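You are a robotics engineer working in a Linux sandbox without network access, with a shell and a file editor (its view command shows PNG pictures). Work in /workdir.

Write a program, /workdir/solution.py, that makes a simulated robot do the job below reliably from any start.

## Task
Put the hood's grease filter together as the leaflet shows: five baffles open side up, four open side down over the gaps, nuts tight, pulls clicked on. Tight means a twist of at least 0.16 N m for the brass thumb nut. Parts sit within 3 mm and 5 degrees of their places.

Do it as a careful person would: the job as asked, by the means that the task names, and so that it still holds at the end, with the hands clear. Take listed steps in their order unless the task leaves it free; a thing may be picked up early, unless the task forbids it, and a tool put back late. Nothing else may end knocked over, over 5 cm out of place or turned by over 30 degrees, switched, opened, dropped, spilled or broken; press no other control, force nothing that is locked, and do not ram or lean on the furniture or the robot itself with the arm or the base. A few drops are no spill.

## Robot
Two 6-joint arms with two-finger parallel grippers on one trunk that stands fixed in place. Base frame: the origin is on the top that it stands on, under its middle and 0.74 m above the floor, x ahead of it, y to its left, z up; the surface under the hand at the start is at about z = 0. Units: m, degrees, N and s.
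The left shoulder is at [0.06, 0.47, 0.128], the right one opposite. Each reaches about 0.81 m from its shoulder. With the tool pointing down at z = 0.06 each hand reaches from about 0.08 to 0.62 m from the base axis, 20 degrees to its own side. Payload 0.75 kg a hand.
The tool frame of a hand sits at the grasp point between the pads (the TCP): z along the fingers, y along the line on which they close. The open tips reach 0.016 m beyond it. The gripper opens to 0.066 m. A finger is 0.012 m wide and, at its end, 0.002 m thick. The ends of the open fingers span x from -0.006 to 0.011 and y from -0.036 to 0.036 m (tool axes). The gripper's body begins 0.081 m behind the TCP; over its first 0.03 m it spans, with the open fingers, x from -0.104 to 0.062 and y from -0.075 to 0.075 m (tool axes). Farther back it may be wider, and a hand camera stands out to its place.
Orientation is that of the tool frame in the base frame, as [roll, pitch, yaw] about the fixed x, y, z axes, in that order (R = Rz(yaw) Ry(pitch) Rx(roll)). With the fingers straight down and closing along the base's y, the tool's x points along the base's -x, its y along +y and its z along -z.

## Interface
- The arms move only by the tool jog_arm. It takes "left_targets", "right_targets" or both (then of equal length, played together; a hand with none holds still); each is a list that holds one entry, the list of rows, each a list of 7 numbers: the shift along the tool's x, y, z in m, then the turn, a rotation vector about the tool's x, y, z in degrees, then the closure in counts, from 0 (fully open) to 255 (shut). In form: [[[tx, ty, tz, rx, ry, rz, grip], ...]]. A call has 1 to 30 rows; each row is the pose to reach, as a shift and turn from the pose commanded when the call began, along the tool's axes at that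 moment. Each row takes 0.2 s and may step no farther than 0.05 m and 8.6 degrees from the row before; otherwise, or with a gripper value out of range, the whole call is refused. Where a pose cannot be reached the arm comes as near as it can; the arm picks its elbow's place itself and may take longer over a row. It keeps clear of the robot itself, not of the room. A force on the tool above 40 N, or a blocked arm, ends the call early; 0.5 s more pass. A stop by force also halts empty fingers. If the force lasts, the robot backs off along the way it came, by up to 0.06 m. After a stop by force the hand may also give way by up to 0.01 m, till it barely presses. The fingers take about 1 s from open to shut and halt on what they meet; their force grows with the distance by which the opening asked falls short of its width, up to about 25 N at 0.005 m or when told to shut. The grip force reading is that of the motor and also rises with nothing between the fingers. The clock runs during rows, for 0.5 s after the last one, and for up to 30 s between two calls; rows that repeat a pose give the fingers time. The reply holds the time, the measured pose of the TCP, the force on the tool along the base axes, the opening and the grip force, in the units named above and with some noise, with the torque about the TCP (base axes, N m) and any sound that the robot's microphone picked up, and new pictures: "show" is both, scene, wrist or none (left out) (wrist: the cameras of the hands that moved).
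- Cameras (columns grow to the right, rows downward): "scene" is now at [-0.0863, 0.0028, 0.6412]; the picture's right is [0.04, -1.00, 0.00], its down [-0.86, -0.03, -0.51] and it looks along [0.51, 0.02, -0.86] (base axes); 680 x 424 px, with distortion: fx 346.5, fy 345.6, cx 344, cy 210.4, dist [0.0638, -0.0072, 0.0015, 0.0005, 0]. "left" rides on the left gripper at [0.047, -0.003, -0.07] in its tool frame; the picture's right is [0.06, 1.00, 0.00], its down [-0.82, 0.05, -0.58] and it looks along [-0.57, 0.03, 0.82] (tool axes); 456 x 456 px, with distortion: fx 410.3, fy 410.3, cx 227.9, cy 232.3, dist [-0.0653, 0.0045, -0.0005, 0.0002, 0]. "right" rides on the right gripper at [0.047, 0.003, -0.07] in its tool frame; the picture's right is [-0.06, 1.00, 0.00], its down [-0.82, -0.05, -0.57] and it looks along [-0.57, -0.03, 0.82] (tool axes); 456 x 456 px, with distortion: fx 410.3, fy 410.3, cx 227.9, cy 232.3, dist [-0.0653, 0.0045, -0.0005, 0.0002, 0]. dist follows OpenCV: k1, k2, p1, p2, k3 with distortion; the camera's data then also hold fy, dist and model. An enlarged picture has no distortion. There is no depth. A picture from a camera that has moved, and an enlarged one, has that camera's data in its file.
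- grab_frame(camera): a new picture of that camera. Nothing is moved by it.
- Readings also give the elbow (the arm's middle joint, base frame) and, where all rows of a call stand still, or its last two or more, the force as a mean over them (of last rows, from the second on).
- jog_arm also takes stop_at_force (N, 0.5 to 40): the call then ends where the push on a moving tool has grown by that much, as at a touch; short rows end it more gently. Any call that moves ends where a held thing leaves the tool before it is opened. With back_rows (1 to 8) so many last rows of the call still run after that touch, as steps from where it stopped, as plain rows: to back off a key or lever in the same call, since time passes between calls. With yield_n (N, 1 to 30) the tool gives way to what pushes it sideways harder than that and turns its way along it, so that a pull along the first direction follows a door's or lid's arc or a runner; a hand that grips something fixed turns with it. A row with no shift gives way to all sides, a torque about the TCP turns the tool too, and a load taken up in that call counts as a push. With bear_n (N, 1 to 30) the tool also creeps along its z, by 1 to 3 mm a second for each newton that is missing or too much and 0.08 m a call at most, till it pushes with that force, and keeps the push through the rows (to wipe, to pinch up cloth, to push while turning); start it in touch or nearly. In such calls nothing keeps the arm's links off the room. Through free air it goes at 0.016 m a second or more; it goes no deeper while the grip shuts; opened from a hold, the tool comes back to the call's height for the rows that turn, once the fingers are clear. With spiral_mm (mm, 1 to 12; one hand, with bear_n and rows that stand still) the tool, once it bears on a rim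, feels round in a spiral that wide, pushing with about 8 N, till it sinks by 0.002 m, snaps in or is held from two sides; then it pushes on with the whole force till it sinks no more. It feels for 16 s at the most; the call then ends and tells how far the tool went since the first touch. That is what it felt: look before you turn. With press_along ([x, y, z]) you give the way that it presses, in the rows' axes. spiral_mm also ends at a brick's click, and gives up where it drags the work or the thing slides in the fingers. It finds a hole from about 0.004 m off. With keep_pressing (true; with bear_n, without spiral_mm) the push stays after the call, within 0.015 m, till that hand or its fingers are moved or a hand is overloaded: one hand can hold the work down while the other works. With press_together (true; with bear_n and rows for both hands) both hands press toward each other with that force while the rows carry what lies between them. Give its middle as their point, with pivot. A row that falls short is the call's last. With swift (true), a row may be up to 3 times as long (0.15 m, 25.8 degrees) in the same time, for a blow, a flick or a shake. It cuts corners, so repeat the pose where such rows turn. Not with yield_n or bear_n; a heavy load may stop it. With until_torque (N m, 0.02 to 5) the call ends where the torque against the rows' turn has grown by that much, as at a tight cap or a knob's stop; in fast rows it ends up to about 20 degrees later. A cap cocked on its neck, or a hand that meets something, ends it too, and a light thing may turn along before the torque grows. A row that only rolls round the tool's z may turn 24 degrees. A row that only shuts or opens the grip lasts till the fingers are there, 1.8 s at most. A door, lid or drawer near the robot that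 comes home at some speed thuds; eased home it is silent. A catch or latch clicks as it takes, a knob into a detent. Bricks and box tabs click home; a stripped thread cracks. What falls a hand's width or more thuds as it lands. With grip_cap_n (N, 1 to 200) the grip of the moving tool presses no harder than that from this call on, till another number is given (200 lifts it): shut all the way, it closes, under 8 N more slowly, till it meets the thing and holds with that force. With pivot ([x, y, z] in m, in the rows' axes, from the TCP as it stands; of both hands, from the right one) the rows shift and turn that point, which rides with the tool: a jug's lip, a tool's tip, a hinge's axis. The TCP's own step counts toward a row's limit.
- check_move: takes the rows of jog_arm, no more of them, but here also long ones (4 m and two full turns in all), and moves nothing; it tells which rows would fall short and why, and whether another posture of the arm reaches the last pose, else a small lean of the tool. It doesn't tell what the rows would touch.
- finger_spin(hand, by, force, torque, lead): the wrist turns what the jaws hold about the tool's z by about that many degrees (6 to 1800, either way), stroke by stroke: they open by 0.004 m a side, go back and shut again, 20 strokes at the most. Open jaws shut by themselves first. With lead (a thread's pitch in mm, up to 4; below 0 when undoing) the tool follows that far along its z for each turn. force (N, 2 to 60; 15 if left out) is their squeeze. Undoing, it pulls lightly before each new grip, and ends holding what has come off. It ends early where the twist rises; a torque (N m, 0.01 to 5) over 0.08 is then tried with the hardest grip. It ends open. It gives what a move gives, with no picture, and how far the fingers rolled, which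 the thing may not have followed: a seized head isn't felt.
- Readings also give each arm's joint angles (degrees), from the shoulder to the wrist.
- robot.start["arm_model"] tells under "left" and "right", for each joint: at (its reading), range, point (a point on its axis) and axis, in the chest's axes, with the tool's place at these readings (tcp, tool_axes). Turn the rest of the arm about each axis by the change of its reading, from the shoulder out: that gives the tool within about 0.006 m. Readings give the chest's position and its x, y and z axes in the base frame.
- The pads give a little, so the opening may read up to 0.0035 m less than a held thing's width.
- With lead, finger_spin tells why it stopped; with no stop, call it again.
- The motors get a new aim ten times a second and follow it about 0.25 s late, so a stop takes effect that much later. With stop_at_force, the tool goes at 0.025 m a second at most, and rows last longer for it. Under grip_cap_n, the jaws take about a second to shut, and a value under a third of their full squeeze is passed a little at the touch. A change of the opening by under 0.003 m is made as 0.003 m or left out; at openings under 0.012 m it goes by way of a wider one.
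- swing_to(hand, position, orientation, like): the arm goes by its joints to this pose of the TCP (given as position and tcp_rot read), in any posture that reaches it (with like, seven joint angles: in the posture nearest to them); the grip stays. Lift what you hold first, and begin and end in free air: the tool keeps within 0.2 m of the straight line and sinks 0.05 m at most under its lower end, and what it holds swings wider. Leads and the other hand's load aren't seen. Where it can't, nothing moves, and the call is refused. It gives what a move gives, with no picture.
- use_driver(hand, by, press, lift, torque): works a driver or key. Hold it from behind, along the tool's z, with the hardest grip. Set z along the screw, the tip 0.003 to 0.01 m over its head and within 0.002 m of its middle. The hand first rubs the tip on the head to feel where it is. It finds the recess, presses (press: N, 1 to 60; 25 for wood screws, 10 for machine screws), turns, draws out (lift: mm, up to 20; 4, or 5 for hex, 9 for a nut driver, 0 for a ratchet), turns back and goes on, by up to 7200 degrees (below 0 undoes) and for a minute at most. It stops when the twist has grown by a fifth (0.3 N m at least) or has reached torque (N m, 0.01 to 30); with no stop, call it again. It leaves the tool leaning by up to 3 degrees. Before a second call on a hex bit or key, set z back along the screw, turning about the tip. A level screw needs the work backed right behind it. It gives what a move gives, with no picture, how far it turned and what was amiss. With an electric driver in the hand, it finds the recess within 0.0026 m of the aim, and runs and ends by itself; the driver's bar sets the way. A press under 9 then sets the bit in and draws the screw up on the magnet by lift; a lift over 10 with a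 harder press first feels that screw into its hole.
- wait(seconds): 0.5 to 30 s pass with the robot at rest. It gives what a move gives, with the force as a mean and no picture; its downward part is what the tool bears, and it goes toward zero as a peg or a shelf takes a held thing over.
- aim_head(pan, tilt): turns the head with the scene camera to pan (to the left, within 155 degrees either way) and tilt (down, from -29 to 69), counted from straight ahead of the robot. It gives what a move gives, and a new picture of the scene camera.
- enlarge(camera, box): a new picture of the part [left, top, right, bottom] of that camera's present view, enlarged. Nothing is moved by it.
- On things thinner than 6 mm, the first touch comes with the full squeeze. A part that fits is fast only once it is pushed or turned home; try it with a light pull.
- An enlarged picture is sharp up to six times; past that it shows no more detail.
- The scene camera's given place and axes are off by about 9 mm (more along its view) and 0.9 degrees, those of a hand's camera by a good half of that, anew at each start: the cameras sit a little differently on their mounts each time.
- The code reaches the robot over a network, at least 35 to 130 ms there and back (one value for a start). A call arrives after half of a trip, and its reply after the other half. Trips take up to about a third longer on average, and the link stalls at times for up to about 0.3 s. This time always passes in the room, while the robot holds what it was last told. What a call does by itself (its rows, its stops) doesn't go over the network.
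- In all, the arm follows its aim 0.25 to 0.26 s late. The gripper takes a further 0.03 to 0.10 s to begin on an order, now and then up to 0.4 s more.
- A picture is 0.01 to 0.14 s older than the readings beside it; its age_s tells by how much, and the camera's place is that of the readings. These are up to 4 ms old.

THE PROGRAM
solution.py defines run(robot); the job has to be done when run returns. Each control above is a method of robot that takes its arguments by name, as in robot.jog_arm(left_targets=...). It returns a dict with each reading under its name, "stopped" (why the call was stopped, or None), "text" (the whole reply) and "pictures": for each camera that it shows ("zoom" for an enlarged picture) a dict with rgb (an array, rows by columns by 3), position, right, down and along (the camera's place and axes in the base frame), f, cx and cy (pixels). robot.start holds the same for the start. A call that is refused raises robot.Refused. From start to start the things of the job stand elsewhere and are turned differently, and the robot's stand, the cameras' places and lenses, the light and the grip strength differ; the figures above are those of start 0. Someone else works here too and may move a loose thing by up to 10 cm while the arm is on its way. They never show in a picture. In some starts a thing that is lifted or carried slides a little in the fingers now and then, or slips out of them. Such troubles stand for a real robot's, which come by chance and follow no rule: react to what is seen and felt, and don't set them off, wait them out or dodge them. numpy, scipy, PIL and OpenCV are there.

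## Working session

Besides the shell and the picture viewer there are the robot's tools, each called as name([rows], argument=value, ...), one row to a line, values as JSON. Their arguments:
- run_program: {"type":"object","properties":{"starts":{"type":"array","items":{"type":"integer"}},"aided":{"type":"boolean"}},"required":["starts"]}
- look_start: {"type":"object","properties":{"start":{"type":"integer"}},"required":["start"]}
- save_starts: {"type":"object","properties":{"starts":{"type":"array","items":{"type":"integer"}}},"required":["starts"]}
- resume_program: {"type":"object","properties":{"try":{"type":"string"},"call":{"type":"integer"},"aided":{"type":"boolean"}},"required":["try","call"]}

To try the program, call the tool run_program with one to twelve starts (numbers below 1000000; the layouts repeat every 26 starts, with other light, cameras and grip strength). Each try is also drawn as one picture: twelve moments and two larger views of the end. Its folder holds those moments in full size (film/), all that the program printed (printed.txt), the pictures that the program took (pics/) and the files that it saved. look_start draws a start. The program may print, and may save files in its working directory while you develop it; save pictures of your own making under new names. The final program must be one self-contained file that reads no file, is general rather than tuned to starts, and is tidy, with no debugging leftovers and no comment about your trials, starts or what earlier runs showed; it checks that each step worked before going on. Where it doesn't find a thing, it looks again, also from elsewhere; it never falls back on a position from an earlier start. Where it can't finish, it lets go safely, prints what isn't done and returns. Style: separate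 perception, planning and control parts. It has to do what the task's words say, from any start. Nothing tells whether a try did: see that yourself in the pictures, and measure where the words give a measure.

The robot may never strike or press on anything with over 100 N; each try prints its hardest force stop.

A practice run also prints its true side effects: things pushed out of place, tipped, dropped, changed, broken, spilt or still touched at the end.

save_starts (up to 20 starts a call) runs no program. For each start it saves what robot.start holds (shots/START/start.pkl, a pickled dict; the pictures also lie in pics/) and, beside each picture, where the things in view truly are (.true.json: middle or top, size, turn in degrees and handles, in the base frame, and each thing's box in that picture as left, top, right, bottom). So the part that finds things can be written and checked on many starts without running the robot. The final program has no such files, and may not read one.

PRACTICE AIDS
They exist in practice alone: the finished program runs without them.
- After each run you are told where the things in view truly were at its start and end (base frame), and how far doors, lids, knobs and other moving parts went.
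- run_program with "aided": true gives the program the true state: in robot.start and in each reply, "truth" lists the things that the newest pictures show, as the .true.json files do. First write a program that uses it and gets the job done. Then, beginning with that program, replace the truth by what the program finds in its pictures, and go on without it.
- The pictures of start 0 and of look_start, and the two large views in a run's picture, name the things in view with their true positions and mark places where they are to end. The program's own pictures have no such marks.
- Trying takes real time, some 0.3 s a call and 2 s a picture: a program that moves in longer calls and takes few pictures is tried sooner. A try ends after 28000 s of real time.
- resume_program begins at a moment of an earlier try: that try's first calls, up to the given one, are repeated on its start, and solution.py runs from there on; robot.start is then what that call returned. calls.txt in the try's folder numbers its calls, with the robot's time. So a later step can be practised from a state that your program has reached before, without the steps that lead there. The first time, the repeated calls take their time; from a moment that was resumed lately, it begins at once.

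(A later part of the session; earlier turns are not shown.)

```bash
cd /workdir; cat src/i_skills.py
```

```text
# ======================================================================================
# Control: the steps of the work
# ======================================================================================

class Skills:
    """The handling steps. Each looks before it acts, checks its result and raises a Setback if that is wrong."""

    SLIDE_IN_HAND = spread((5, 0.3, 4), (0.5, 5, 0.5))
    FRAME_NUDGE = spread((5, 5, 0), (0, 0, 1.2))
    PARK = np.radians([58, -5, 100, 0, 85, 0])
    WIGGLE = [pose(2.5 * MM * rot(Z * k * math.pi / 3)[:, 0]) for k in range(13)] + [np.eye(4)]

    def __init__(self, link, bench, eyes, finder, planner):
        self.link, self.bench, self.eyes, self.finder, self.planner = link, bench, eyes, finder, planner
        self.arms = {side: Arm(link, hand) for side, hand in bench.hands.items()}
        self.frame = bench.frame

    # --- getting about

    def travel(self, side, joints):
        arm = self.arms[side]
        if not arm.tracked:
            arm.regain_track()
        arm.follow(self.planner.path(side, arm.goal, joints))

    def parked(self, side):
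        return np.abs(self.arms[side].goal - self.PARK * [self.arms[side].hand.linkage.outward, 1, 1, 1, 1, 1]).max() < 3 * DEG

    def park(self, side):
        if not self.parked(side):
            self.travel(side, self.PARK * [self.arms[side].hand.linkage.outward, 1, 1, 1, 1, 1])

    def go_to(self, side, tool):
        """Brings a hand to a pose in free air, with the other arm out of the way."""
        hand = self.arms[side].hand
        self.park(OTHER[side])
        self.travel(side, hand.joints_for(hand.leaned(tool)).clip(hand.linkage.lowest, hand.linkage.highest))

    def rise(self, side, back=0.0):
        """Draws the tool back along its own axis by `back`, and then up until it is above everything."""
        arm = self.arms[side]
        drawn = arm.intended() @ shift(z=-back)
        arm.slide(drawn, shift(z=max(0.0, 0.105 - drawn[2, 3])) @ drawn)
        if gap(arm.hand.pose(), arm.intended())[2] > 25 * MM:
            arm.slide(arm.hand.pose())
            raise Setback(f"the {side} hand is held down")

    def get_clear(self, side):
        """Gets a hand into free air from wherever a setback has left it."""
        arm, thing = self.arms[side], self.bench.held(side)
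        if thing and not self.grips(side, thing.kind):
            self.finder.lose(thing)
            thing, arm.load = None, 0.0
        if not thing and arm.closure == 255:
            arm.open_to(max(arm.hand.opening + NARROW_PLAY, 0.04))
        if not self.parked(side):
            self.rise(side, 0.0 if thing else 0.05)

    # --- looking

    def see_frame(self, view):
        """Follows the frame, which the work may push about a little."""
        self.frame.loosen(spread((0.2, 0.2, 0), (0, 0, 0.05)))
        return self.eyes.see(view, self.frame, 0.45, self.FRAME_NUDGE)

    def check_frame(self, *views):
        """Follows the frame in pictures that have to show it; if none does, the head has another look."""
        if not any([self.see_frame(view) for view in views]) and not self.see_frame(self.overview(self.frame)):
            self.frame.found = False
            raise Setback("the frame isn't where it was")

    def overview(self, *things):
        """A picture of the head's camera that holds these things."""
        return self.eyes.from_head(np.vstack([carry(thing.pose(), thing.shape.corners) for thing in things]), 0.015)

    def grips(self, side, kind):
        """Whether the shut fingers stand as far apart as they do on a part of this kind."""
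        return -4 * MM < self.arms[side].hand.opening - kind.width < 3 * MM

    def watch(self, side, thing, *others):
        """Looks at a held part, which may have slid in the fingers, and at the frame.

        The head looks too if things are named for it, or if the hand's camera leaves a doubt about a long part.
        """
        if not self.grips(side, thing.kind):
            raise Setback(f"the {thing.kind.name} has left the {side} hand")
        view, before = self.eyes.from_hand(side), thing.local()
        self.see_frame(view)
        seen = self.eyes.see(view, thing, 0.5, self.SLIDE_IN_HAND)
        sure = seen and thing.pinned and norm(gap(before, thing.local())[:3]) < 2.5 * MM
        if others or (thing.kind.is_long and not sure):
            view = self.overview(thing, *others)
            (self.check_frame if self.frame in others else self.see_frame)(view)
            if not self.eyes.see(view, thing, 0.5, self.SLIDE_IN_HAND) and not seen:
                self.eyes.see(view, thing, 0.55, 2.5 * self.SLIDE_IN_HAND)

    # --- picking up

    def _close_on(self, side, thing, grip):
        """Goes in to a grip from close before it, shuts the fingers and takes the part as held."""
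        arm, hand = self.arms[side], self.arms[side].hand
        arm.learn_sag()
        arm.slide(thing.pose() @ grip, pace=0.25)
        if offset(inv(hand.pose()) @ thing.pose() @ grip)[2] > 3 * MM:
            arm.learn_sag()
            arm.slide(thing.pose() @ grip, pace=0.25)
        x, _, z, _, pitch, _ = offset(inv(hand.pose()) @ thing.pose() @ grip)
        if z > 4 * MM:
            raise Setback(f"the {side} fingers have met something above the {thing.kind.name}")
        arm.open_to(0.0)
        if not self.grips(side, thing.kind):
            raise Setback(f"the {side} hand missed the {thing.kind.name}")
        square = turn(X, math.atan(grip[1, 2] / grip[1, 1]))
        thing.put(hand, nudge([x, 0, z, 0, pitch, 0]) @ inv(grip @ about(PINCH, square)), spread((1, 0.4, 1), (0.7, 1, 0.5)))
        thing.pinned, arm.load = False, thing.kind.mass

    def pick(self, side, thing, tool, place):
        """Picks a part up, after a look from above and a close one; if it lies differently, the hand stays empty."""
        arm, spin, grip = self.arms[side], inv(thing.pose()) @ place, inv(place) @ tool

        def as_planned(seen):
            if not seen:
                self.finder.lose(thing)
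                raise Setback(f"the {thing.kind.name} isn't where it was")
            change = gap(place, thing.pose())
            if norm(change[:3]) < (8 + 2 * thing.setbacks) * MM and norm(change[3:]) < (10 + 5 * thing.setbacks) * DEG:
                return True
            thing.setbacks += 0.5
            self.rise(side)
            return False

        arm.ask_opening(thing.kind.width + WIDE_PLAY)
        self.go_to(side, tool @ shift(z=-0.09))
        thing.set_loose(thing.pose() @ spin, spread(0, 0))
        least = max(0.5, (0.58 if thing.kind.is_round else 0.68) - 0.07 * thing.setbacks)
        if not as_planned(self.finder.confirm(self.eyes.from_hand(side), thing, least)):
            return
        arm.slide(thing.pose() @ grip @ shift(z=-0.03))
        view = self.eyes.from_hand(side)
        if not as_planned(self.eyes.see(view, thing, 0.5, spread((4, 4, 1), (1, 1, 2)))):
            return
        if not all(self.finder.still_there(view, other) for other in self.finder.around(thing, 0.07) if other is not thing):
            raise Setback(f"a part beside the {thing.kind.name} isn't where it was")
        self._close_on(side, thing, grip)
        self.rise(side)
        self.watch(side, thing)

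    def pass_on(self, side, thing, giving, spin, grip):
        """Hands a part to the other hand."""
        taker = self.arms[OTHER[side]]
        self.go_to(side, giving)
        self.watch(side, thing, thing)
        thing.put(thing.parent, thing.local() @ spin, spread(1.5, 1))
        taker.ask_opening(thing.kind.width + WIDE_PLAY + 4 * MM)
        self.travel(taker.side, taker.hand.joints_for(thing.pose() @ grip @ shift(z=-0.075)))
        taker.learn_sag()
        for back in (0.075, 0.028):
            if back < 0.075:
                taker.slide(thing.pose() @ grip @ shift(z=-back))
            if not self.eyes.see(self.eyes.from_hand(taker.side), thing, 0.5, spread(4, 2)):
                raise Setback(f"the {thing.kind.name} doesn't show to the other hand")
        self._close_on(taker.side, thing, grip)
        giver = self.arms[side]
        giver.open_to(thing.kind.width + WIDE_PLAY + 4 * MM)
        giver.load = 0.0
        giver.slide(giver.intended() @ shift(z=-0.075))
        self.park(side)
        self.watch(taker.side, thing)

    # --- putting down

    def _let_go(self, side, thing):
        arm, place = self.arms[side], thing.pose()
        arm.open_to(thing.kind.width + NARROW_PLAY)
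        arm.load = 0.0
        thing.set_loose(place, spread((2, 2, 1.5), 1))
        self.rise(side, 0.04)

    def set_down(self, side, thing, place):
        """Lays a held part on a free spot."""
        arm = self.arms[side]
        self.go_to(side, shift(z=0.075) @ place @ inv(thing.local()))
        self.watch(side, thing)
        arm.slide(shift(z=0.012) @ place @ inv(thing.local()))
        self.watch(side, thing, thing)
        arm.learn_sag()
        arm.slide(shift(z=-MM) @ place @ inv(thing.local()), pace=0.15)
        self._let_go(side, thing)
        thing.set_loose(place, spread((3, 3, 0.5), 1))

    @staticmethod
    def _downhill(thing):
        """The level direction towards the lower end of a part whose other end has been held up; else nothing."""
        ends = carry(thing.pose(), thing.kind.ends)
        slope = ends[ends[:, 2].argmin()] - ends[ends[:, 2].argmax()]
        return unit(slope * [1, 1, 0]) if slope[2] < -3 * MM else np.zeros(3)

    def lay_in(self, side, thing, seat, place):
        """Lowers a held part into its seat. It stays in the hand if it has slid so far that the plan is void."""
        arm, spin, aside = self.arms[side], inv(self.frame.pose() @ seat.above(0)) @ place, np.zeros(3)

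        def goal(height):
            return pose(aside) @ self.frame.pose() @ seat.above(height) @ spin

        def tool(height):
            return goal(height) @ inv(thing.local())

        def sinks_to(height, allowed):
            arm.slide(tool(height), pace=0.1)
            self.watch(side, thing)
            if thing.misfit(goal(height))[1] > allowed and not self._downhill(thing).any():
                arm.slide(*(step @ tool(height) for step in self.WIGGLE), pace=0.05)
                self.watch(side, thing)
            return thing.misfit(goal(height))[1] <= allowed

        hover = seat.entry + 5 * MM
        self.go_to(side, tool(max(hover + 0.03, 0.09 - goal(0)[2, 3])))
        for correction in (1.6 * MM, 1.2 * MM, 0.9 * MM, 0.0):
            self.watch(side, thing)
            if arm.hand.leeway(np.array([tool(0), tool(hover)])).min() < -0.5 * DEG:
                self.rise(side)
                return
            for attempt in range(4):
                arm.slide(tool(hover), pace=0.3)
                self.watch(side, thing, *[self.frame] * (attempt == 0))
                arm.learn_sag()
                if thing.misfit(goal(hover))[0] < (0.8 + 0.2 * attempt) * MM:
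                    break
            entered = seat.entry < 12 * MM or sinks_to(seat.entry - 8 * MM, 3.5 * MM)
            if entered and sinks_to(-1.5 * MM, min(seat.caught, 4 * MM) + 0.5 * MM):
                break
            aside += correction * self._downhill(thing) * (thing.kind is BAFFLES)
            arm.slide(shift(z=hover + 2 * MM) @ arm.intended())
        else:
            raise Setback(f"the {seat.name} doesn't go into its seat")
        self._let_go(side, thing)
        if not self.sits(side, thing, seat, seat.above(0) @ spin):
            raise Setback(f"the {seat.name} doesn't lie in its seat")
        seat.take(thing)

    def inspect(self, side, thing, local):
        """Looks with the hand's and the head's camera at a part that should have this pose in the frame.

        Returns how far it is off sideways and upward, or None if it doesn't show.
        """
        views = [self.eyes.from_hand(side), self.overview(self.frame)]
        self.check_frame(*views)
        thing.put(self.frame, local, spread((0.6, 0.6, 0.5), 0.3))
        jump = spread((3, 3, 5), 8) if thing.kind.is_round else spread((2.5, 2.5, 8), (4, 3, 1))
        return thing.misfit(self.frame.pose() @ local) if self.eyes.see_in_all(views, thing, 0.42, jump) else None

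    def sits(self, side, thing, seat, local):
        """Whether a part is seen to have this pose in the frame. If not, it counts as loose."""
        misfit = self.inspect(side, thing, local)
        if misfit and seat.admits(*misfit):
            thing.put(self.frame, local, spread(0.5, 0.3))
            return True
        thing.set_loose(thing.pose(), spread(2, 2))
        if not misfit:
            self.finder.lose(thing)
        return False

    def draw_frame(self, side, grip, way):
        """Draws the frame by its near rail."""
        arm, opening = self.arms[side], FRAMES.width + WIDE_PLAY + 4 * MM
        arm.ask_opening(opening)
        self.go_to(side, self.frame.pose() @ grip @ shift(z=-0.08))
        self.check_frame(self.eyes.from_hand(side))
        arm.slide(self.frame.pose() @ grip)
        arm.open_to(0.0)
        start = arm.hand.pose()
        for _ in range(2):
            share_done = gap(start, arm.hand.pose())[:3] @ way / (way @ way)
            arm.slide(pose(way * np.clip(1 - share_done, 0, 1)) @ arm.intended(), pace=0.2)
        drawn = pose(gap(start, arm.hand.pose())[:3] * [1, 1, 0]) @ self.frame.pose()
        self.frame.set_loose(drawn, spread((4, 4, 0.05), (0.05, 0.05, 2.5)))
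        arm.slide(arm.hand.pose())
        arm.open_to(opening)
        self.rise(side, 0.04)
        self.check_frame(self.overview(self.frame), self.eyes.from_hand(side))


class Fastening:
    """Fastens the parts that have been laid on their seats: screws the nuts down and clicks the pulls on."""

    OPENING = NUTS.width + 11 * MM
    SEATING_TWIST, LEAST_TWIST, WANTED_TWIST = 0.11, 0.21, 0.26
    TURNS_DOWN, FLAT = 6.5, 45 * DEG
    PUSHES, HARDEST_PUSH = (0, 8, 13, 17, 21, 25), 26

    def __init__(self, skills):
        self.skills, self.frame = skills, skills.frame
        self.snaps = 0

    def _over(self, arm, seat, height, roll):
        """The tool's pose with the fingertips this far above the middle of a part that is home in its seat."""
        return arm.hand.upright((self.frame.pose() @ seat.place)[:3, 3] + height * Z, roll)

    def _look(self, arm):
        self.skills.check_frame(self.skills.eyes.from_hand(arm.side))

    def screw(self, seat):
        """Runs a nut down its stud, stroke by stroke, and tightens it."""
        nut = seat.thing
        side, rolls = self.skills.planner.upright_hand(nut.pose()[:3, 3] + 4 * MM * Z, self.OPENING, [nut])
        arm = self.skills.arms[side]
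        arm.ask_opening(self.OPENING)
        self.skills.go_to(side, self._over(arm, seat, 0.05, rolls[0]))
        self._look(arm)
        arm.settle(self._over(arm, seat, 0.022, rolls[0]))
        twist = self._run_down(arm, seat, *rolls)
        self.skills.rise(side, 0.03)
        misfit = self.skills.inspect(side, nut, seat.place)
        if seat.turns < 1 and not self.skills.sits(side, nut, seat, seat.above(0)):
            seat.thing = None
            raise Setback("the thumb nut isn't on its stud")
        down = misfit[1] < min(2 + 0.7 * nut.setbacks, 4) * MM if misfit else seat.turns > self.TURNS_DOWN - 1
        seat.done = down and twist >= self.LEAST_TWIST
        nut.put(self.frame, seat.place if down else seat.above(-3 * MM), spread(0.5, 0.3))
        if not seat.done:
            raise Setback("the thumb nut isn't tight on its bar")

    def _run_down(self, arm, seat, first, last):
        """Grips, rolls, lets go and rolls back until the nut is tight. Returns the twist that it held at last."""
        frictions, twist, misses, seated, doubted = [0.04], 0.0, 0, False, False
        for count in range(24):
            if count % 3 == 0 or misses or seated:
                self._look(arm)
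            height = max(self.TURNS_DOWN - seat.turns - 1, -0.5 if seated else 2) - min(misses, 2)
            start = arm.goal[5]
            arm.settle(self._over(arm, seat, height * MM, start))
            arm.open_to(0.0)
            if not self.skills.grips(arm.side, NUTS):
                misses += 1
            elif not seated:
                seated, misses = self._stroke(arm, seat, last, frictions), 0
            else:
                twist = self._tighten(arm, last, np.median(frictions))
                seated, misses = twist >= self.SEATING_TWIST, misses + (not arm.tracked)
                if twist >= self.LEAST_TWIST and seat.turns < self.TURNS_DOWN - 2 and not doubted:
                    arm.roll(first - arm.goal[5] - DEG)
                    twist, seated, doubted = 0.0, False, True
            seat.turns += (arm.goal[5] - start) / (2 * math.pi)
            arm.open_to(self.OPENING)
            if twist >= self.LEAST_TWIST or misses > 2:
                break
            arm.slide(shift(z=0.007 if arm.tracked else 0.02) @ arm.intended())
            if not arm.tracked:
                arm.regain_track()
            arm.roll(-((arm.goal[5] - first + 3 * DEG) // self.FLAT) * self.FLAT - 0.01 * DEG)
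        return twist

    def _stroke(self, arm, seat, last, frictions):
        """Rolls the gripped nut on by a whole number of its flats. Returns whether it has met its seat."""
        angle = np.clip((last - arm.goal[5]) // self.FLAT - 1, 1, 6) * self.FLAT
        pace = 0.45 if seat.turns > self.TURNS_DOWN - 1.3 else 1.0
        if arm.roll(angle, pace, until_torque=self.SEATING_TWIST):
            return True
        if arm.twist() - np.median(frictions) >= self.SEATING_TWIST:
            return True
        frictions.append(arm.twist())
        return False

    def _tighten(self, arm, last, friction):
        """Turns on in small steps until the nut holds the wanted twist. Returns the highest twist reached."""
        highest = 0.0
        for count in range(14):
            if arm.goal[5] > last - 2 * DEG or highest >= self.WANTED_TWIST:
                break
            if count >= 7 and highest < self.SEATING_TWIST:
                break
            step = np.clip((self.WANTED_TWIST - highest) * 50, 3, 8) * DEG
            if arm.roll(step):
                return highest
            highest = max(highest, arm.twist() - friction)
        arm.roll(-3 * DEG)
        return highest

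    def press(self, seat):
        """Pushes a pull down with the fingertips until it is heard to snap on."""
        pull, skills = seat.thing, self.skills
        top = PULL.corners[:, 2].max()
        side, rolls = skills.planner.upright_hand(pull.pose()[:3, 3] + (top + 4 * MM) * Z, 0.0, [pull])
        arm = skills.arms[side]
        roll = np.clip(arm.goal[5], *rolls)

        def tool(height):
            return self._over(arm, seat, top + height, roll) @ shift(-FINGER_MIDDLE)

        if skills.link.snaps == self.snaps:
            arm.ask_opening(4 * MM)
            skills.go_to(side, tool(0.04))
            self._look(arm)
            arm.slide(tool(0.014))
            for _ in range(3):
                self._look(arm)
                arm.settle(tool(0.006))
                self._push(arm, tool(-MM))
                arm.slide(tool(0.014))
                if skills.link.snaps > self.snaps:
                    break
            arm.ask_opening(FULL_OPENING)
            skills.rise(side)
        seat.done, self.snaps = skills.link.snaps > self.snaps, skills.link.snaps
        if seat.done:
            pull.put(self.frame, seat.place, spread(0.5, 0.3))
            return
        if not skills.sits(side, pull, seat, seat.place):
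            seat.thing = None
        raise Setback("the pull didn't snap on")

    def _push(self, arm, tool):
        """Bears straight down at a pose, harder and harder, until something snaps."""
        try:
            for newtons in self.PUSHES:
                arm.load = -newtons / 9.81
                arm.slide(tool, pace=0.1)
                if self.skills.link.snaps > self.snaps or arm.push() > self.HARDEST_PUSH:
                    break
        finally:
            arm.load = 0.0
```

```bash
cd /workdir; cat src/j_job.py; cat dev/helpers.py; cat dev/devform.py dev/build.py dev/load.py dev/replay.py dev/stats.py
```

```text
# ======================================================================================
# The job
# ======================================================================================

class Job:
    """Works through the leaflet's steps, one move at a time, and plans anew after each."""

    MOST_SETBACKS, MOST_MOVES = 10, 24
    PARTS = (BARS, MATS, BAFFLES, NUTS, PULLS)

    def __init__(self, robot):
        self.bench = Bench(robot.start)
        link = Link(robot, self.bench.hands)
        self.eyes = Eyes(link, self.bench)
        self.finder, self.planner = Finder(self.eyes), Planner(self.bench)
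        self.skills = Skills(link, self.bench, self.eyes, self.finder, self.planner)
        self.fastening = Fastening(self.skills)
        self.steps = leaflet_steps()
        self.prepared, self.drawn = 0, False
        self.thing = self.seat = self.troubled = None
        self.searched_for = set()

    def open_seats(self):
        """The seats that are not done, step by step."""
        steps = [[seat for seat in step if not seat.done] for step in self.steps]
        return [step for step in steps if step]

    def work(self):
        """Goes on until all is done, or until one seat has taken too many tries."""
        preparations = [self.find_frame, *(functools.partial(self.calibrate, side) for side in SIDES), self.survey,
                        self.draw_frame]
        setbacks = moves = 0
        while self.open_seats() and setbacks <= self.MOST_SETBACKS and moves <= self.MOST_MOVES:
            left = sum(map(len, self.open_seats())) - self.prepared
            try:
                if self.prepared < len(preparations):
                    preparations[self.prepared]()
                    self.prepared += 1
                else:
                    self.advance()
            except Setback as setback:
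                print(f"Trying again: {setback}.")
                setbacks += 1
                self.recover()
            moves += 1
            if sum(map(len, self.open_seats())) - self.prepared < left:
                setbacks = moves = 0

    def finish(self):
        """Puts down what is still held, takes the hands away and tells what isn't done."""
        for side in SIDES:
            for _ in range(3):
                try:
                    if self.bench.held(side):
                        self.skills.set_down(side, self.bench.held(side), self.planner.spot(side, self.bench.held(side)))
                    self.skills.park(side)
                    break
                except Setback:
                    self.recover()
        undone = [seat.name for step in self.open_seats() for seat in step]
        print("Not done: " + ", ".join(undone) + "." if undone else "The grease filter is put together.")

    # --- getting ready

    def find_frame(self):
        for side in SIDES:
            self.skills.park(side)
        for areas in ([box((0.15, 0.55), (-0.33, 0.33), (0,))], Finder.TILES):
            self.finder.search([FRAMES], areas, 0.65)
        if not self.bench.frame.found:
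            raise Setback("the frame doesn't show")
        if not self.bench.leaflet.found:
            self.finder.find_leaflet()

    def calibrate(self, side):
        """Looks at the frame from several postures, which shows how the arm and its camera truly stand."""
        arm = self.skills.arms[side]
        outward, seen = arm.hand.linkage.outward, 0
        for opening, (x, y), distance, yaw, lean in ((66, (0, 0.05), 0.34, 0, 10), (50, (0.02, 0.02), 0.26, -40, 5),
                                                     (None, (0.06, 0.08), 0.22, 35, -5), (None, (-0.06, 0.06), 0.22, -80, 15),
                                                     (None, (0.03, 0.1), 0.2, 0, -10)):
            point = carry(self.bench.frame.pose(), [(x, y * outward, 0.02)])[0]
            arm.ask_opening(opening * MM if opening else FULL_OPENING)
            self.skills.go_to(side, self.planner.viewpoint(side, point, distance, [yaw * outward * DEG], lean * DEG))
            view = self.eyes.from_hand(side)
            if opening:
                self.eyes.see_fingers(view, side)
            seen += self.eyes.see(view, self.bench.frame, 0.6)
        if seen < 3:
            raise Setback(f"the {side} hand's camera doesn't show the frame")

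    def survey(self):
        for side in SIDES:
            self.skills.park(side)
        self.finder.search(self.PARTS, Finder.TILES, 0.7)
        self.bench.fixtures += [(BAR_RESTS, bar.pose()) for bar in self.bench.loose(BARS)]

    def draw_frame(self):
        plan = self.planner.frame_pull()
        if plan and not self.drawn:
            self.drawn = True
            self.skills.draw_frame(*plan)

    # --- the work

    def advance(self):
        """Makes the next move: fastens a part that lies on its seat, goes on with a held one, or picks one up."""
        seats, *later = self.open_seats()
        laid = next((seat for seat in seats if seat.thing), None)
        side = next((side for side in SIDES if self.bench.held(side)), None)
        if not self.bench.frame.found:
            self.find_frame()
        elif laid:
            self.thing = laid.thing
            (self.fastening.screw if laid.kind is NUTS else self.fastening.press)(laid)
        elif side:
            self.carry_on(side, self.bench.held(side), self.seat)
        elif self.troubled or self.finder.lost:
            self.take_stock(seats)
        else:
            self.look_for(seats[0].kind)
            self.seat, self.thing, side, tool, place = self.planner.next_pick(seats, sum(later, []))
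            self.skills.pick(side, self.thing, tool, place)

    def carry_on(self, side, thing, seat):
        move, plan = self.planner.next_move(side, thing, seat)
        if move == "pass":
            self.skills.pass_on(side, thing, *plan)
        elif move == "set down":
            self.skills.set_down(side, thing, plan)
        else:
            self.skills.lay_in(side, thing, seat, plan)

    def take_stock(self, seats):
        """After a setback, checks the parts near it and searches for those that have gone from their places."""
        for side in SIDES:
            self.skills.park(side)
        self.skills.check_frame()
        troubled, self.troubled = self.troubled, None
        if troubled and not troubled.parent:
            if self.seat in seats and self.finder.in_seat(troubled, self.seat):
                self.seat.take(troubled)
            for thing in self.finder.around(troubled, 0.11):
                self.finder.still_there(self.skills.overview(thing), thing)
        lost, self.finder.lost = [thing for thing in self.finder.lost if not thing.found], []
        kinds = [kind for kind in self.PARTS if any(thing.kind is kind for thing in lost)]
        areas = [thing.pose()[:3, 3] * [1, 1, 0] + box((-0.22, 0.22), (-0.24, 0.24), (0,)) for thing in lost]
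        self.finder.search(kinds, areas, 0.68)

    def look_for(self, kind):
        """Searches for the missing parts of a kind: all over with the head's camera, then with the hands' cameras."""
        missing = self.bench.missing(kind)
        if not missing or (self.bench.loose(kind) and self.searched_for.issuperset(missing)):
            return
        for side in SIDES:
            self.skills.park(side)
        self.finder.search([kind], Finder.TILES, 0.68)
        for x, y in ((0.13, 0.63), (0.4, 0.6), (0.6, 0.35), (0.35, 0.33), (0.1, 0.2), (0.32, 0.05)):
            for side in SIDES[::-1]:
                if self.bench.missing(kind):
                    point = np.array([x, y * self.bench.hands[side].linkage.outward, 0])
                    self.skills.go_to(side, self.planner.viewpoint(side, point, 0.34, np.arange(8) * 45 * DEG, 15 * DEG))
                    self.finder.search_view([kind], self.eyes.from_hand(side), 0.62)
        if self.bench.missing(kind):
            for side in SIDES:
                self.skills.park(side)
            self.finder.search([kind], Finder.TILES, 0.55)
        self.searched_for = set(self.bench.missing(kind))
        if not self.bench.loose(kind):
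            raise Setback(f"no {kind.name} is to be seen")

    def recover(self):
        """Brings both hands into free air after a setback, and notes a part that has left the fingers."""
        if self.thing:
            self.thing.setbacks += 1
            self.troubled = self.thing
        for side in sorted(SIDES, key=lambda side: self.bench.held(side) is not None):
            try:
                self.skills.get_clear(side)
            except Setback as setback:
                print(f"While getting clear, {setback}.")


def run(robot):
    job = Job(robot)
    job.work()
    job.finish()
import glob,os,sys,time,pickle,traceback
from mont import mont
np.set_printoptions(suppress=True,linewidth=200,precision=2)
def mmd(g): return np.r_[g[:3]*1000,g[3:]/DEG].round(1)
def P(T): return '(%.0f %.0f %.1f yaw %.1f tilt %.1f)'%(*T[:3,3]*1000,heading(T)/DEG,math.acos(np.clip(T[2,2],-1,1))/DEG)
def draw(fit,k=1,im=None):
    if im is None: im=cv2.resize(fit.view.rgb,None,fx=k,fy=k,interpolation=cv2.INTER_CUBIC)
    if len(fit.chosen) and hasattr(fit,'found') and len(fit.found)==len(fit.chosen):
        for u,v,f in zip(fit.pixels(fit.unknowns,-0.0003),fit.pixels(fit.unknowns,0.0003),fit.found):
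            cv2.line(im,tuple((((u+.5)*k-.5)*16).astype(int)),tuple((((v+.5)*k-.5)*16).astype(int)),(0,255,0) if f>.5 else (255,0,0),1,cv2.LINE_AA,4)
    return im
def save(name,im): cv2.imwrite(name,np.ascontiguousarray(im[...,::-1]))
NAMES={id(k.shape):k.name.split()[-1] for k in KINDS}
class Dbg:
    n=0; t0=time.time(); calls=0; time=0; file=None; view=None; im=None; name=None; row=0; robot=None; fits=[]; stop=None; truth=[]; truth_at=-1; moves=0; frame=None
class Halt(BaseException): pass
Thing.pinned=False; Seat.turns=0.0; Finder.lost=[]; Job.troubled=None; Link.snaps=0; Fastening.snaps=0
def log(*a):
    if Dbg.file is None: Dbg.file=open('log.txt','a')
    print('[%d %.0fs]'%(Dbg.calls,Dbg.time),*a,file=Dbg.file,flush=True)
SHARED={k:v for k,v in globals().items() if isinstance(v,(Shape,Kind))}
class _P(pickle.Pickler):
    def persistent_id(self,o):
        if isinstance(o,(Shape,Kind)):
            for k,v in SHARED.items():
                if v is o: return k
        if o is Dbg.robot and o is not None: return 'robot'
        if isinstance(o,np.ndarray) and o.shape==(8000,4,4): return 'meet'
class _U(pickle.Unpickler):
    def persistent_load(self,k):
        if k=='meet': return Planner(type('B',(),{'hands':0})).meeting_poses
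        return Dbg.robot if k=='robot' else SHARED[k]
def checkpoint(job):
    os.makedirs('ck',exist_ok=True)
    w=job.eyes.wide; keep=(w.rgb,w.log,w._maps); w.rgb=w.log=None; w._maps={}
    l=job.eyes.link; r=l.reply; l.reply={k:v for k,v in r.items() if k!='pictures'}
    with open('ck/%04d.pkl'%Dbg.calls,'wb') as f: _P(f).dump(job)
    w.rgb,w.log,w._maps=keep; l.reply=r
def restore(run,call):
    with open('/workdir/runs/%s/ck/%04d.pkl'%(run,call),'rb') as f: state=_U(f).load()
    Dbg.calls=call
    return state
def wrap_method(cls,name,before=None,after=None):
    f0=getattr(cls,name)
    def f(self,*a,**k):
        if before: before(self,*a,**k)
        t=time.time(); r=f0(self,*a,**k)
        if after: after(self,r,time.time()-t,*a,**k)
        return r
    f.__name__=name; setattr(cls,name,f)
def F(arm): return np.array(arm.link.reply[arm.side+'_force']).round(0)
def instrument(robot,pics=True):
    Dbg.robot=robot
    os.makedirs('fits',exist_ok=True)
    def fitted(self,f,dt,view,camera,body,shape,blockers,start=None):
        f.name=body.kind.name.split()[-1] if hasattr(body,'kind') else 'fingers'; f.ch=mmd(offset(inv(f.place(np.zeros(6)))@f.place(f.unknowns)))
        f.im=draw(f) if pics else None
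        if Dbg.view is not view: Dbg.view,Dbg.im,Dbg.name,Dbg.row=view,view.rgb.copy(),'fits/%04d%s.jpg'%(Dbg.calls,'H' if view.size[0]>460 else ''),0
        Dbg.fits.append(f)
    wrap_method(Belief,'fit',after=fitted)
    def show(f,tag):
        log('   ',tag,'H' if f.view.size[0]>460 else 'w',f.name,'%.2f%s ext %.0f u %.1f'%(f.support,'/p%.2f'%f.pinned*(f.name in('baffle','bar')),f.extent,norm(f.unknowns)),f.ch,'of',' '.join('%.2f/%.0f'%(g.support,g.merit) for g in Dbg.fits),'(#%d)'%[g is f for g in Dbg.fits].index(True)); Dbg.fits=[]
        if pics:
            m=(f.im!=f.view.rgb).any(2); Dbg.im[m]=f.im[m]; Dbg.row+=1
            cv2.putText(Dbg.im,'c%d %s %s %.2f'%(Dbg.calls,tag,f.name,f.support),(4,14+13*Dbg.row),0,0.4,(255,255,0),1); cv2.imwrite(Dbg.name,Dbg.im[...,::-1],[cv2.IMWRITE_JPEG_QUALITY,90])
    wrap_method(Belief,'accept',before=lambda self,f:show(f,'ok'))
    def flush(*a,**k):
        if Dbg.fits: show(max(Dbg.fits,key=lambda f:f.merit),'NO')
    for c,n in ((Eyes,'see'),(Eyes,'see_in_all'),(Eyes,'see_fingers'),(Finder,'confirm'),(Finder,'_verify'),(Finder,'in_seat')): wrap_method(c,n,after=flush)
    wrap_method(Finder,'_best',before=lambda self,v,t,places,*a:(flush(),log('  try',t.kind.name,P(places[0]))))
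    c0=Link.call
    def call(self,name,**kw):
        flush()
        try: r=c0(self,name,**kw)
        except Exception as e:
            log('REFUSED',name,e); raise
        Dbg.calls+=1; Dbg.time=r.get('time',Dbg.time)
        if r.get('truth') and name in('enlarge','grab_frame'):
            tr=r['truth']; tr=tr['things'] if isinstance(tr,dict) else tr
            if Dbg.truth_at!=Dbg.moves: Dbg.truth=[]
            Dbg.truth=Dbg.truth+tr; Dbg.truth_at=Dbg.moves
        if name in('jog_arm','swing_to'): Dbg.moves+=1
        if r.get('stopped'): log('STOPPED',name,r['stopped'])
        extra=[l for l in r['text'].split('\n') if not l.startswith(('time','left_','right_','chest','head pan','left joints','right joints','stops so far'))]
        if extra and name not in('enlarge','grab_frame','check_move','aim_head','swing_to'): log('TEXT',name,extra)
        return r
    Link.call=call
    def versus(self,r,dt,side,thing,*a):
        if Dbg.truth_at!=Dbg.moves: return
        key=thing.kind.name.split()[-1]; p=thing.pose()[:3,3]*1000
        c=[t for t in Dbg.truth if key in t['name']]
        Dbg.frame=next((t for t in Dbg.truth if 'frame' in t['name']),Dbg.frame)
        if not c or not Dbg.frame: return
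        t=min(c,key=lambda t:norm(np.array(t['centre'])*1000-p))
        fe=self.frame.pose()[:3,3]*1000-np.array(Dbg.frame['centre'])*[1000,1000,0]
        z=carry(thing.pose(),thing.shape.corners)[:,2]*1000
        log('  TRUTH',key,'err',(p-np.array(t['centre'])*1000-fe).round(1),'frame err',fe.round(1),'foot/top err',(np.array([z.min(),z.max()])-np.array(t['foot_top_z'])*1000).round(1),'true rel',((np.array(t['centre'])-Dbg.frame['centre'])*1000+[0,0,25]).round(),'yaw',t['yaw'],Dbg.frame['yaw'],'tilt',t['tilt'])
    wrap_method(Skills,'watch',after=versus); wrap_method(Skills,'inspect',after=versus); wrap_method(Fastening,'_stroke',after=lambda self,r,dt,arm,seat,*a:log('  stroke from turns %.2f'%seat.turns,'seated'*int(r)))
    def world(self,*a,**k):
        for t in self.bench.things: log('  thing',t.kind.name,P(t.pose()) if t.found else 'MISSING')
    wrap_method(Job,'survey',after=world)
    def step(self):
        checkpoint(self); log('CK real %.0f cpu %.0f'%(time.time()-Dbg.t0,time.process_time()),'open',[len(s) for s in self.open_seats()])
        if Dbg.stop and Dbg.stop(self): raise Halt
    for n in ('advance','survey','draw_frame'): wrap_method(Job,n,before=step)
    wrap_method(Job,'calibrate',after=lambda self,r,dt,s:log('calibrated',s,self.bench.belief.mean[self.bench.hands[s].zeros]/DEG,'cam',mmd(self.bench.belief.mean[self.bench.hands[s].camera.block]),'head',mmd(self.bench.belief.mean[self.eyes.head.block])))
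    wrap_method(Job,'recover',before=lambda self:(log('SETBACK',sys.exc_info()[1]),setattr(Dbg,'n',Dbg.n+1)))
    wrap_method(Planner,'next_pick',after=lambda self,r,dt,*a:log('PICK',r[0].name,(r[0].place[:2,3]*1000),r[2],P(r[4]),'grip',mmd(offset(inv(r[4])@r[3]@turn(Y,math.pi))),'%.1fs'%dt))
    wrap_method(Planner,'next_move',after=lambda self,r,dt,s,t,seat:log('MOVE',r[0],s,P(r[1][0] if r[0]=='pass' else r[1]),'held',mmd(offset(inv(t.local())@turn(Y,math.pi))),*(['then',mmd(offset(r[1][2]@turn(Y,math.pi)))] if r[0]=='pass' else []),'%.1fs'%dt))
    wrap_method(Planner,'frame_pull',after=lambda self,r,dt:log('PULL FRAME',r and (r[0],r[2]*1000)))
    wrap_method(Planner,'upright_hand',after=lambda self,r,dt,*a:log('UPRIGHT',r[0],np.degrees(r[1])))
    wrap_method(Thing,'misfit',after=lambda self,r,dt,T:log('  misfit %.1f %.1f'%(r[0]*1000,r[1]*1000),mmd(gap(T,self.pose()))))
    wrap_method(Arm,'learn_sag',before=lambda self:log('  dq',self.side[0],(self.hand.joints-self.goal)/DEG,'bias',self.bias/DEG))
    wrap_method(Arm,'open_to',after=lambda self,r,dt,w:log('  open',self.side[0],'%.0f -> %.1f'%(w*1000,self.hand.opening*1000),F(self),mmd(gap(self.intended(),self.hand.pose()))))
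    wrap_method(Arm,'slide',after=lambda self,r,dt,*a,**k:log('  slid',self.side[0],'%.0f'%(self.hand.pose()[2,3]*1000),mmd(gap(a[-1],self.hand.pose())),F(self)))
    wrap_method(Arm,'roll',after=lambda self,r,dt,a,*b,**k:a>0 and log('  roll %.0f'%(self.goal[5]/DEG),'twist %.2f'%self.twist(),'z %.1f'%(self.hand.pose()[2,3]*1000),'w %.1f'%(self.hand.opening*1000),F(self),'STOP'*r))
    wrap_method(Fastening,'_tighten',after=lambda self,r,dt,*a:log('  tightened %.2f'%r,'friction %.2f'%a[2]))
def dev_run(robot,resume=None,stop=None):
    instrument(robot); Dbg.stop=stop
    try:
        job=restore(*resume) if resume else Job(robot)
        job.work(); job.finish(); log('END real %.0f'%(time.time()-Dbg.t0),[len(s) for s in job.open_seats()])
    except Halt: log('HALT')
    except Exception:
        log('CRASH',traceback.format_exc()); raise
DOWN=rot(Y*math.pi)
def down(x,y,z,yaw=0,lean=0): return pose((x,y,z),rot(Z*yaw*DEG)@rot(-Y*lean*DEG)@DOWN)
exec(open('/workdir/dev/load.py').read())
def run(robot): dev_run(robot,stop=lambda job:Dbg.n>=12)
"""Concatenates src/ into solution.py (or the path given)."""
import glob,sys,ast
text='\n\n\n'.join(open(f).read().strip('\n') for f in sorted(glob.glob('/workdir/src/[a-z]_*.py')))+'\n'
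ast.parse(text)
open(sys.argv[1] if len(sys.argv)>1 else '/workdir/solution.py','w').write(text)
print(len(text.split('\n')),'lines;',sum(len(l)>120 for l in text.split('\n')),'over 120')
"""exec this to get the src modules plus debugging helpers (they live in module 'sol', so that states can be pickled)"""
import glob,os,sys,types
sys.path.insert(0,'/workdir/dev')
sol=sys.modules['sol']=types.ModuleType('sol')
for _f in sorted(glob.glob('/workdir/src/[a-z]_*.py'))+['/workdir/dev/helpers.py']: exec(compile(open(_f).read(),_f,'exec'),sol.__dict__)
globals().update({k:v for k,v in sol.__dict__.items() if not k.startswith('__') and k!='run'})
"""offline replay of stored pictures against checkpoints"""
import json,re,os,glob
from pm import pics as _pics
def picture(run,call,_c={}):
    if run not in _c: _c[run]=_pics(run)
    f=_c[run][call]; d=json.load(open(f[:-4]+'.json')); d['rgb']=cv2.imread(f)[...,::-1]
    d['name']=f[:-4].split('_')[-1]
    return d
def view_of(job,run,call):
    d=picture(run,call); v=View(d)
    if d['name'] in SIDES:
        h=job.bench.hands[d['name']]; h._move_to(h.linkage.solve(v.reported@inv(h.camera.nominal))); v.camera=h.camera; v.side=d['name']
    else:
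        job.eyes.head.nominal=v.reported; v.camera=job.eyes.head; v.side=None
    return v
def cks(run): return sorted(int(f[-8:-4]) for f in glob.glob('/workdir/runs/%s/ck/*.pkl'%run))
def loglines(run):
    out=[]
    for l in open('/workdir/runs/%s/log.txt'%run):
        m=re.match(r'\[(\d+) \d+s\] (.*)',l)
        if m: out.append((int(m.group(1)),re.sub(' +',' ',m.group(2).strip())))
    return out
def nums(s): return np.array([float(x) for x in re.findall(r'-?\d+\.?\d*',s)])
import re,glob,sys,numpy as np
np.set_printoptions(suppress=True,precision=1,linewidth=150)
def nums(s): return np.array([float(x) for x in re.findall(r'-?\d+\.?\d*',s)])
rows={}
for f in sorted(glob.glob('/workdir/runs/%s_*/log.txt'%sys.argv[1])):
    side=None; seat=False; n=0; per={}
    for l in open(f):
        if 'MOVE' in l: seat='MOVE seat' in l; side=l.split('MOVE seat ')[1].split()[0] if seat else None; n=0
        if 'PICK' in l or 'open l' in l or 'open r' in l: seat=False
        if seat and 'TRUTH' in l:
            v=nums(l.split('TRUTH')[1]); kind=l.split('TRUTH ')[1].split()[0]
            err,rel,tilt=v[:3],v[8:11],v[-1]
            if kind=='baffle': kind='upper' if tilt>90 else 'lower'
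            if rel[2]<70:
                rows.setdefault((kind,side),[]).append(err); per.setdefault(kind,[]).append(err)
    print(f.split('/')[-2],' '.join('%s %s'%(k,np.mean(v,0)) for k,v in per.items()))
for k,v in sorted(rows.items()): print(k,len(v),'mean',np.mean(v,0),'sd',np.std(v,0),'max',np.abs(v).max(0))
```

```bash
cd /workdir; cat /tmp/t23.py; grep -n "SETBACK\|HALT" runs/034_start101/log.txt | tail -20; grep -n "thing thumb" runs/034_start101/log.txt runs/034_start102/log.txt; grep "PICK thumb" runs/034_start102/log.txt runs/034_start101/log.txt
```

```text
exec(open('/workdir/dev/load.py').read()); exec(open('/workdir/dev/replay.py').read())
run='034_start101'; job=restore(run,cks(run)[-1]); b=job.bench
for t in b.loose(NUTS)+b.loose(PULLS): print(t.kind.name,P(t.pose()),t.setbacks)
seats,*later=job.open_seats(); print([s.place[:2,3] for s in seats],P(b.frame.pose()))
ways=Ways(b,NUTS,NUTS.grips)
for s in seats:
    o,at=ways.to(s); print({k:(v.min(),at[k].cost.min()) for k,v in o.items()})
    for k,h in b.hands.items():
        T=h.upright((b.frame.pose()@s.place)[:3,3]); print(k,h.joints_for(T)/DEG, b.belief.mean[h.zeros]/DEG)
for t in b.loose(NUTS):
    print({k:h.cost.min() for k,h in ways.holds(t.pose(),b.relief([t]),picking=True).items()})
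459:[235 370s] SETBACK the baffle isn't where it was
902:[421 603s] SETBACK the clamp bar doesn't go into its seat
1290:[671 946s] SETBACK the thumb nut isn't tight on its bar
1616:[888 1303s] SETBACK no thumb nut can be taken and brought to its seat
1621:[891 1312s] SETBACK no thumb nut can be taken and brought to its seat
1625:[892 1312s] SETBACK no thumb nut can be taken and brought to its seat
1629:[893 1312s] SETBACK no thumb nut can be taken and brought to its seat
1633:[894 1312s] SETBACK no thumb nut can be taken and brought to its seat
1637:[895 1312s] SETBACK no thumb nut can be taken and brought to its seat
1641:[896 1312s] SETBACK no thumb nut can be taken and brought to its seat
1645:[897 1312s] SETBACK no thumb nut can be taken and brought to its seat
1649:[898 1312s] SETBACK no thumb nut can be taken and brought to its seat
1651:[898 1312s] HALT
runs/034_start101/log.txt:74:[64 109s]   thing thumb nut (481 -558 6.5 yaw 0.0 tilt 1.0)
runs/034_start101/log.txt:75:[64 109s]   thing thumb nut (535 -252 6.5 yaw 0.0 tilt 0.9)
runs/034_start101/log.txt:76:[64 109s]   thing thumb nut (369 -552 6.5 yaw 0.0 tilt 0.9)
runs/034_start101/log.txt:77:[64 109s]   thing thumb nut (190 -474 6.5 yaw 0.0 tilt 0.5)
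runs/034_start102/log.txt:80:[69 113s]   thing thumb nut (599 -299 6.4 yaw 0.0 tilt 0.9)
runs/034_start102/log.txt:81:[69 113s]   thing thumb nut (568 -483 6.4 yaw 0.0 tilt 0.8)
runs/034_start102/log.txt:82:[69 113s]   thing thumb nut (188 -472 6.4 yaw 0.0 tilt 0.8)
runs/034_start102/log.txt:83:[69 113s]   thing thumb nut (302 -449 15.4 yaw 0.0 tilt 0.4)
runs/034_start102/log.txt:[460 622s] PICK thumb nut [ 121. -100.] right (565 -482 6.4 yaw 0.0 tilt 0.9) grip [ 4.   0.  13.5  0.  -0.  -0. ] 1.1s
runs/034_start102/log.txt:[565 780s] PICK thumb nut [-121. -100.] right (299 -449 15.4 yaw 0.0 tilt 0.4) grip [ 4.   0.  13.5  0.  -0.  -0. ] 0.8s
runs/034_start102/log.txt:[659 927s] PICK thumb nut [-121.  100.] right (595 -297 6.4 yaw 120.0 tilt 0.9) grip [ 5.7  0.  12.9  0.   7.5  0. ] 0.7s
runs/034_start102/log.txt:[755 1087s] PICK thumb nut [121. 100.] right (185 -472 6.4 yaw 165.0 tilt 0.8) grip [ -3.   -1.5  13.7   6.8 -30.    1.8] 0.7s
runs/034_start102/log.txt:[768 1116s] PICK thumb nut [121. 100.] right (185 -471 6.7 yaw 165.0 tilt 0.1) grip [ -3.   -1.5  13.7   6.8 -30.    1.8] 0.7s
runs/034_start102/log.txt:[785 1144s] PICK thumb nut [121. 100.] left (170 36 6.5 yaw 15.0 tilt 0.0) grip [ 5.7  0.  12.9 -0.   7.5  0. ] 0.6s
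runs/034_start101/log.txt:[478 685s] PICK thumb nut [ 121. -100.] right (361 -549 6.4 yaw -15.0 tilt 0.9) grip [ 4.   0.  13.5  0.  -0.   0. ] 1.0s
runs/034_start101/log.txt:[695 979s] PICK thumb nut [-121. -100.] right (473 -556 6.4 yaw -15.0 tilt 1.0) grip [ 4.   0.  13.5 -0.  -0.   0. ] 0.9s
runs/034_start101/log.txt:[790 1132s] PICK thumb nut [-121.  100.] right (530 -251 6.4 yaw -60.0 tilt 0.9) grip [ 5.7 -0.  12.9 -0.   7.5  0. ] 1.0s
```

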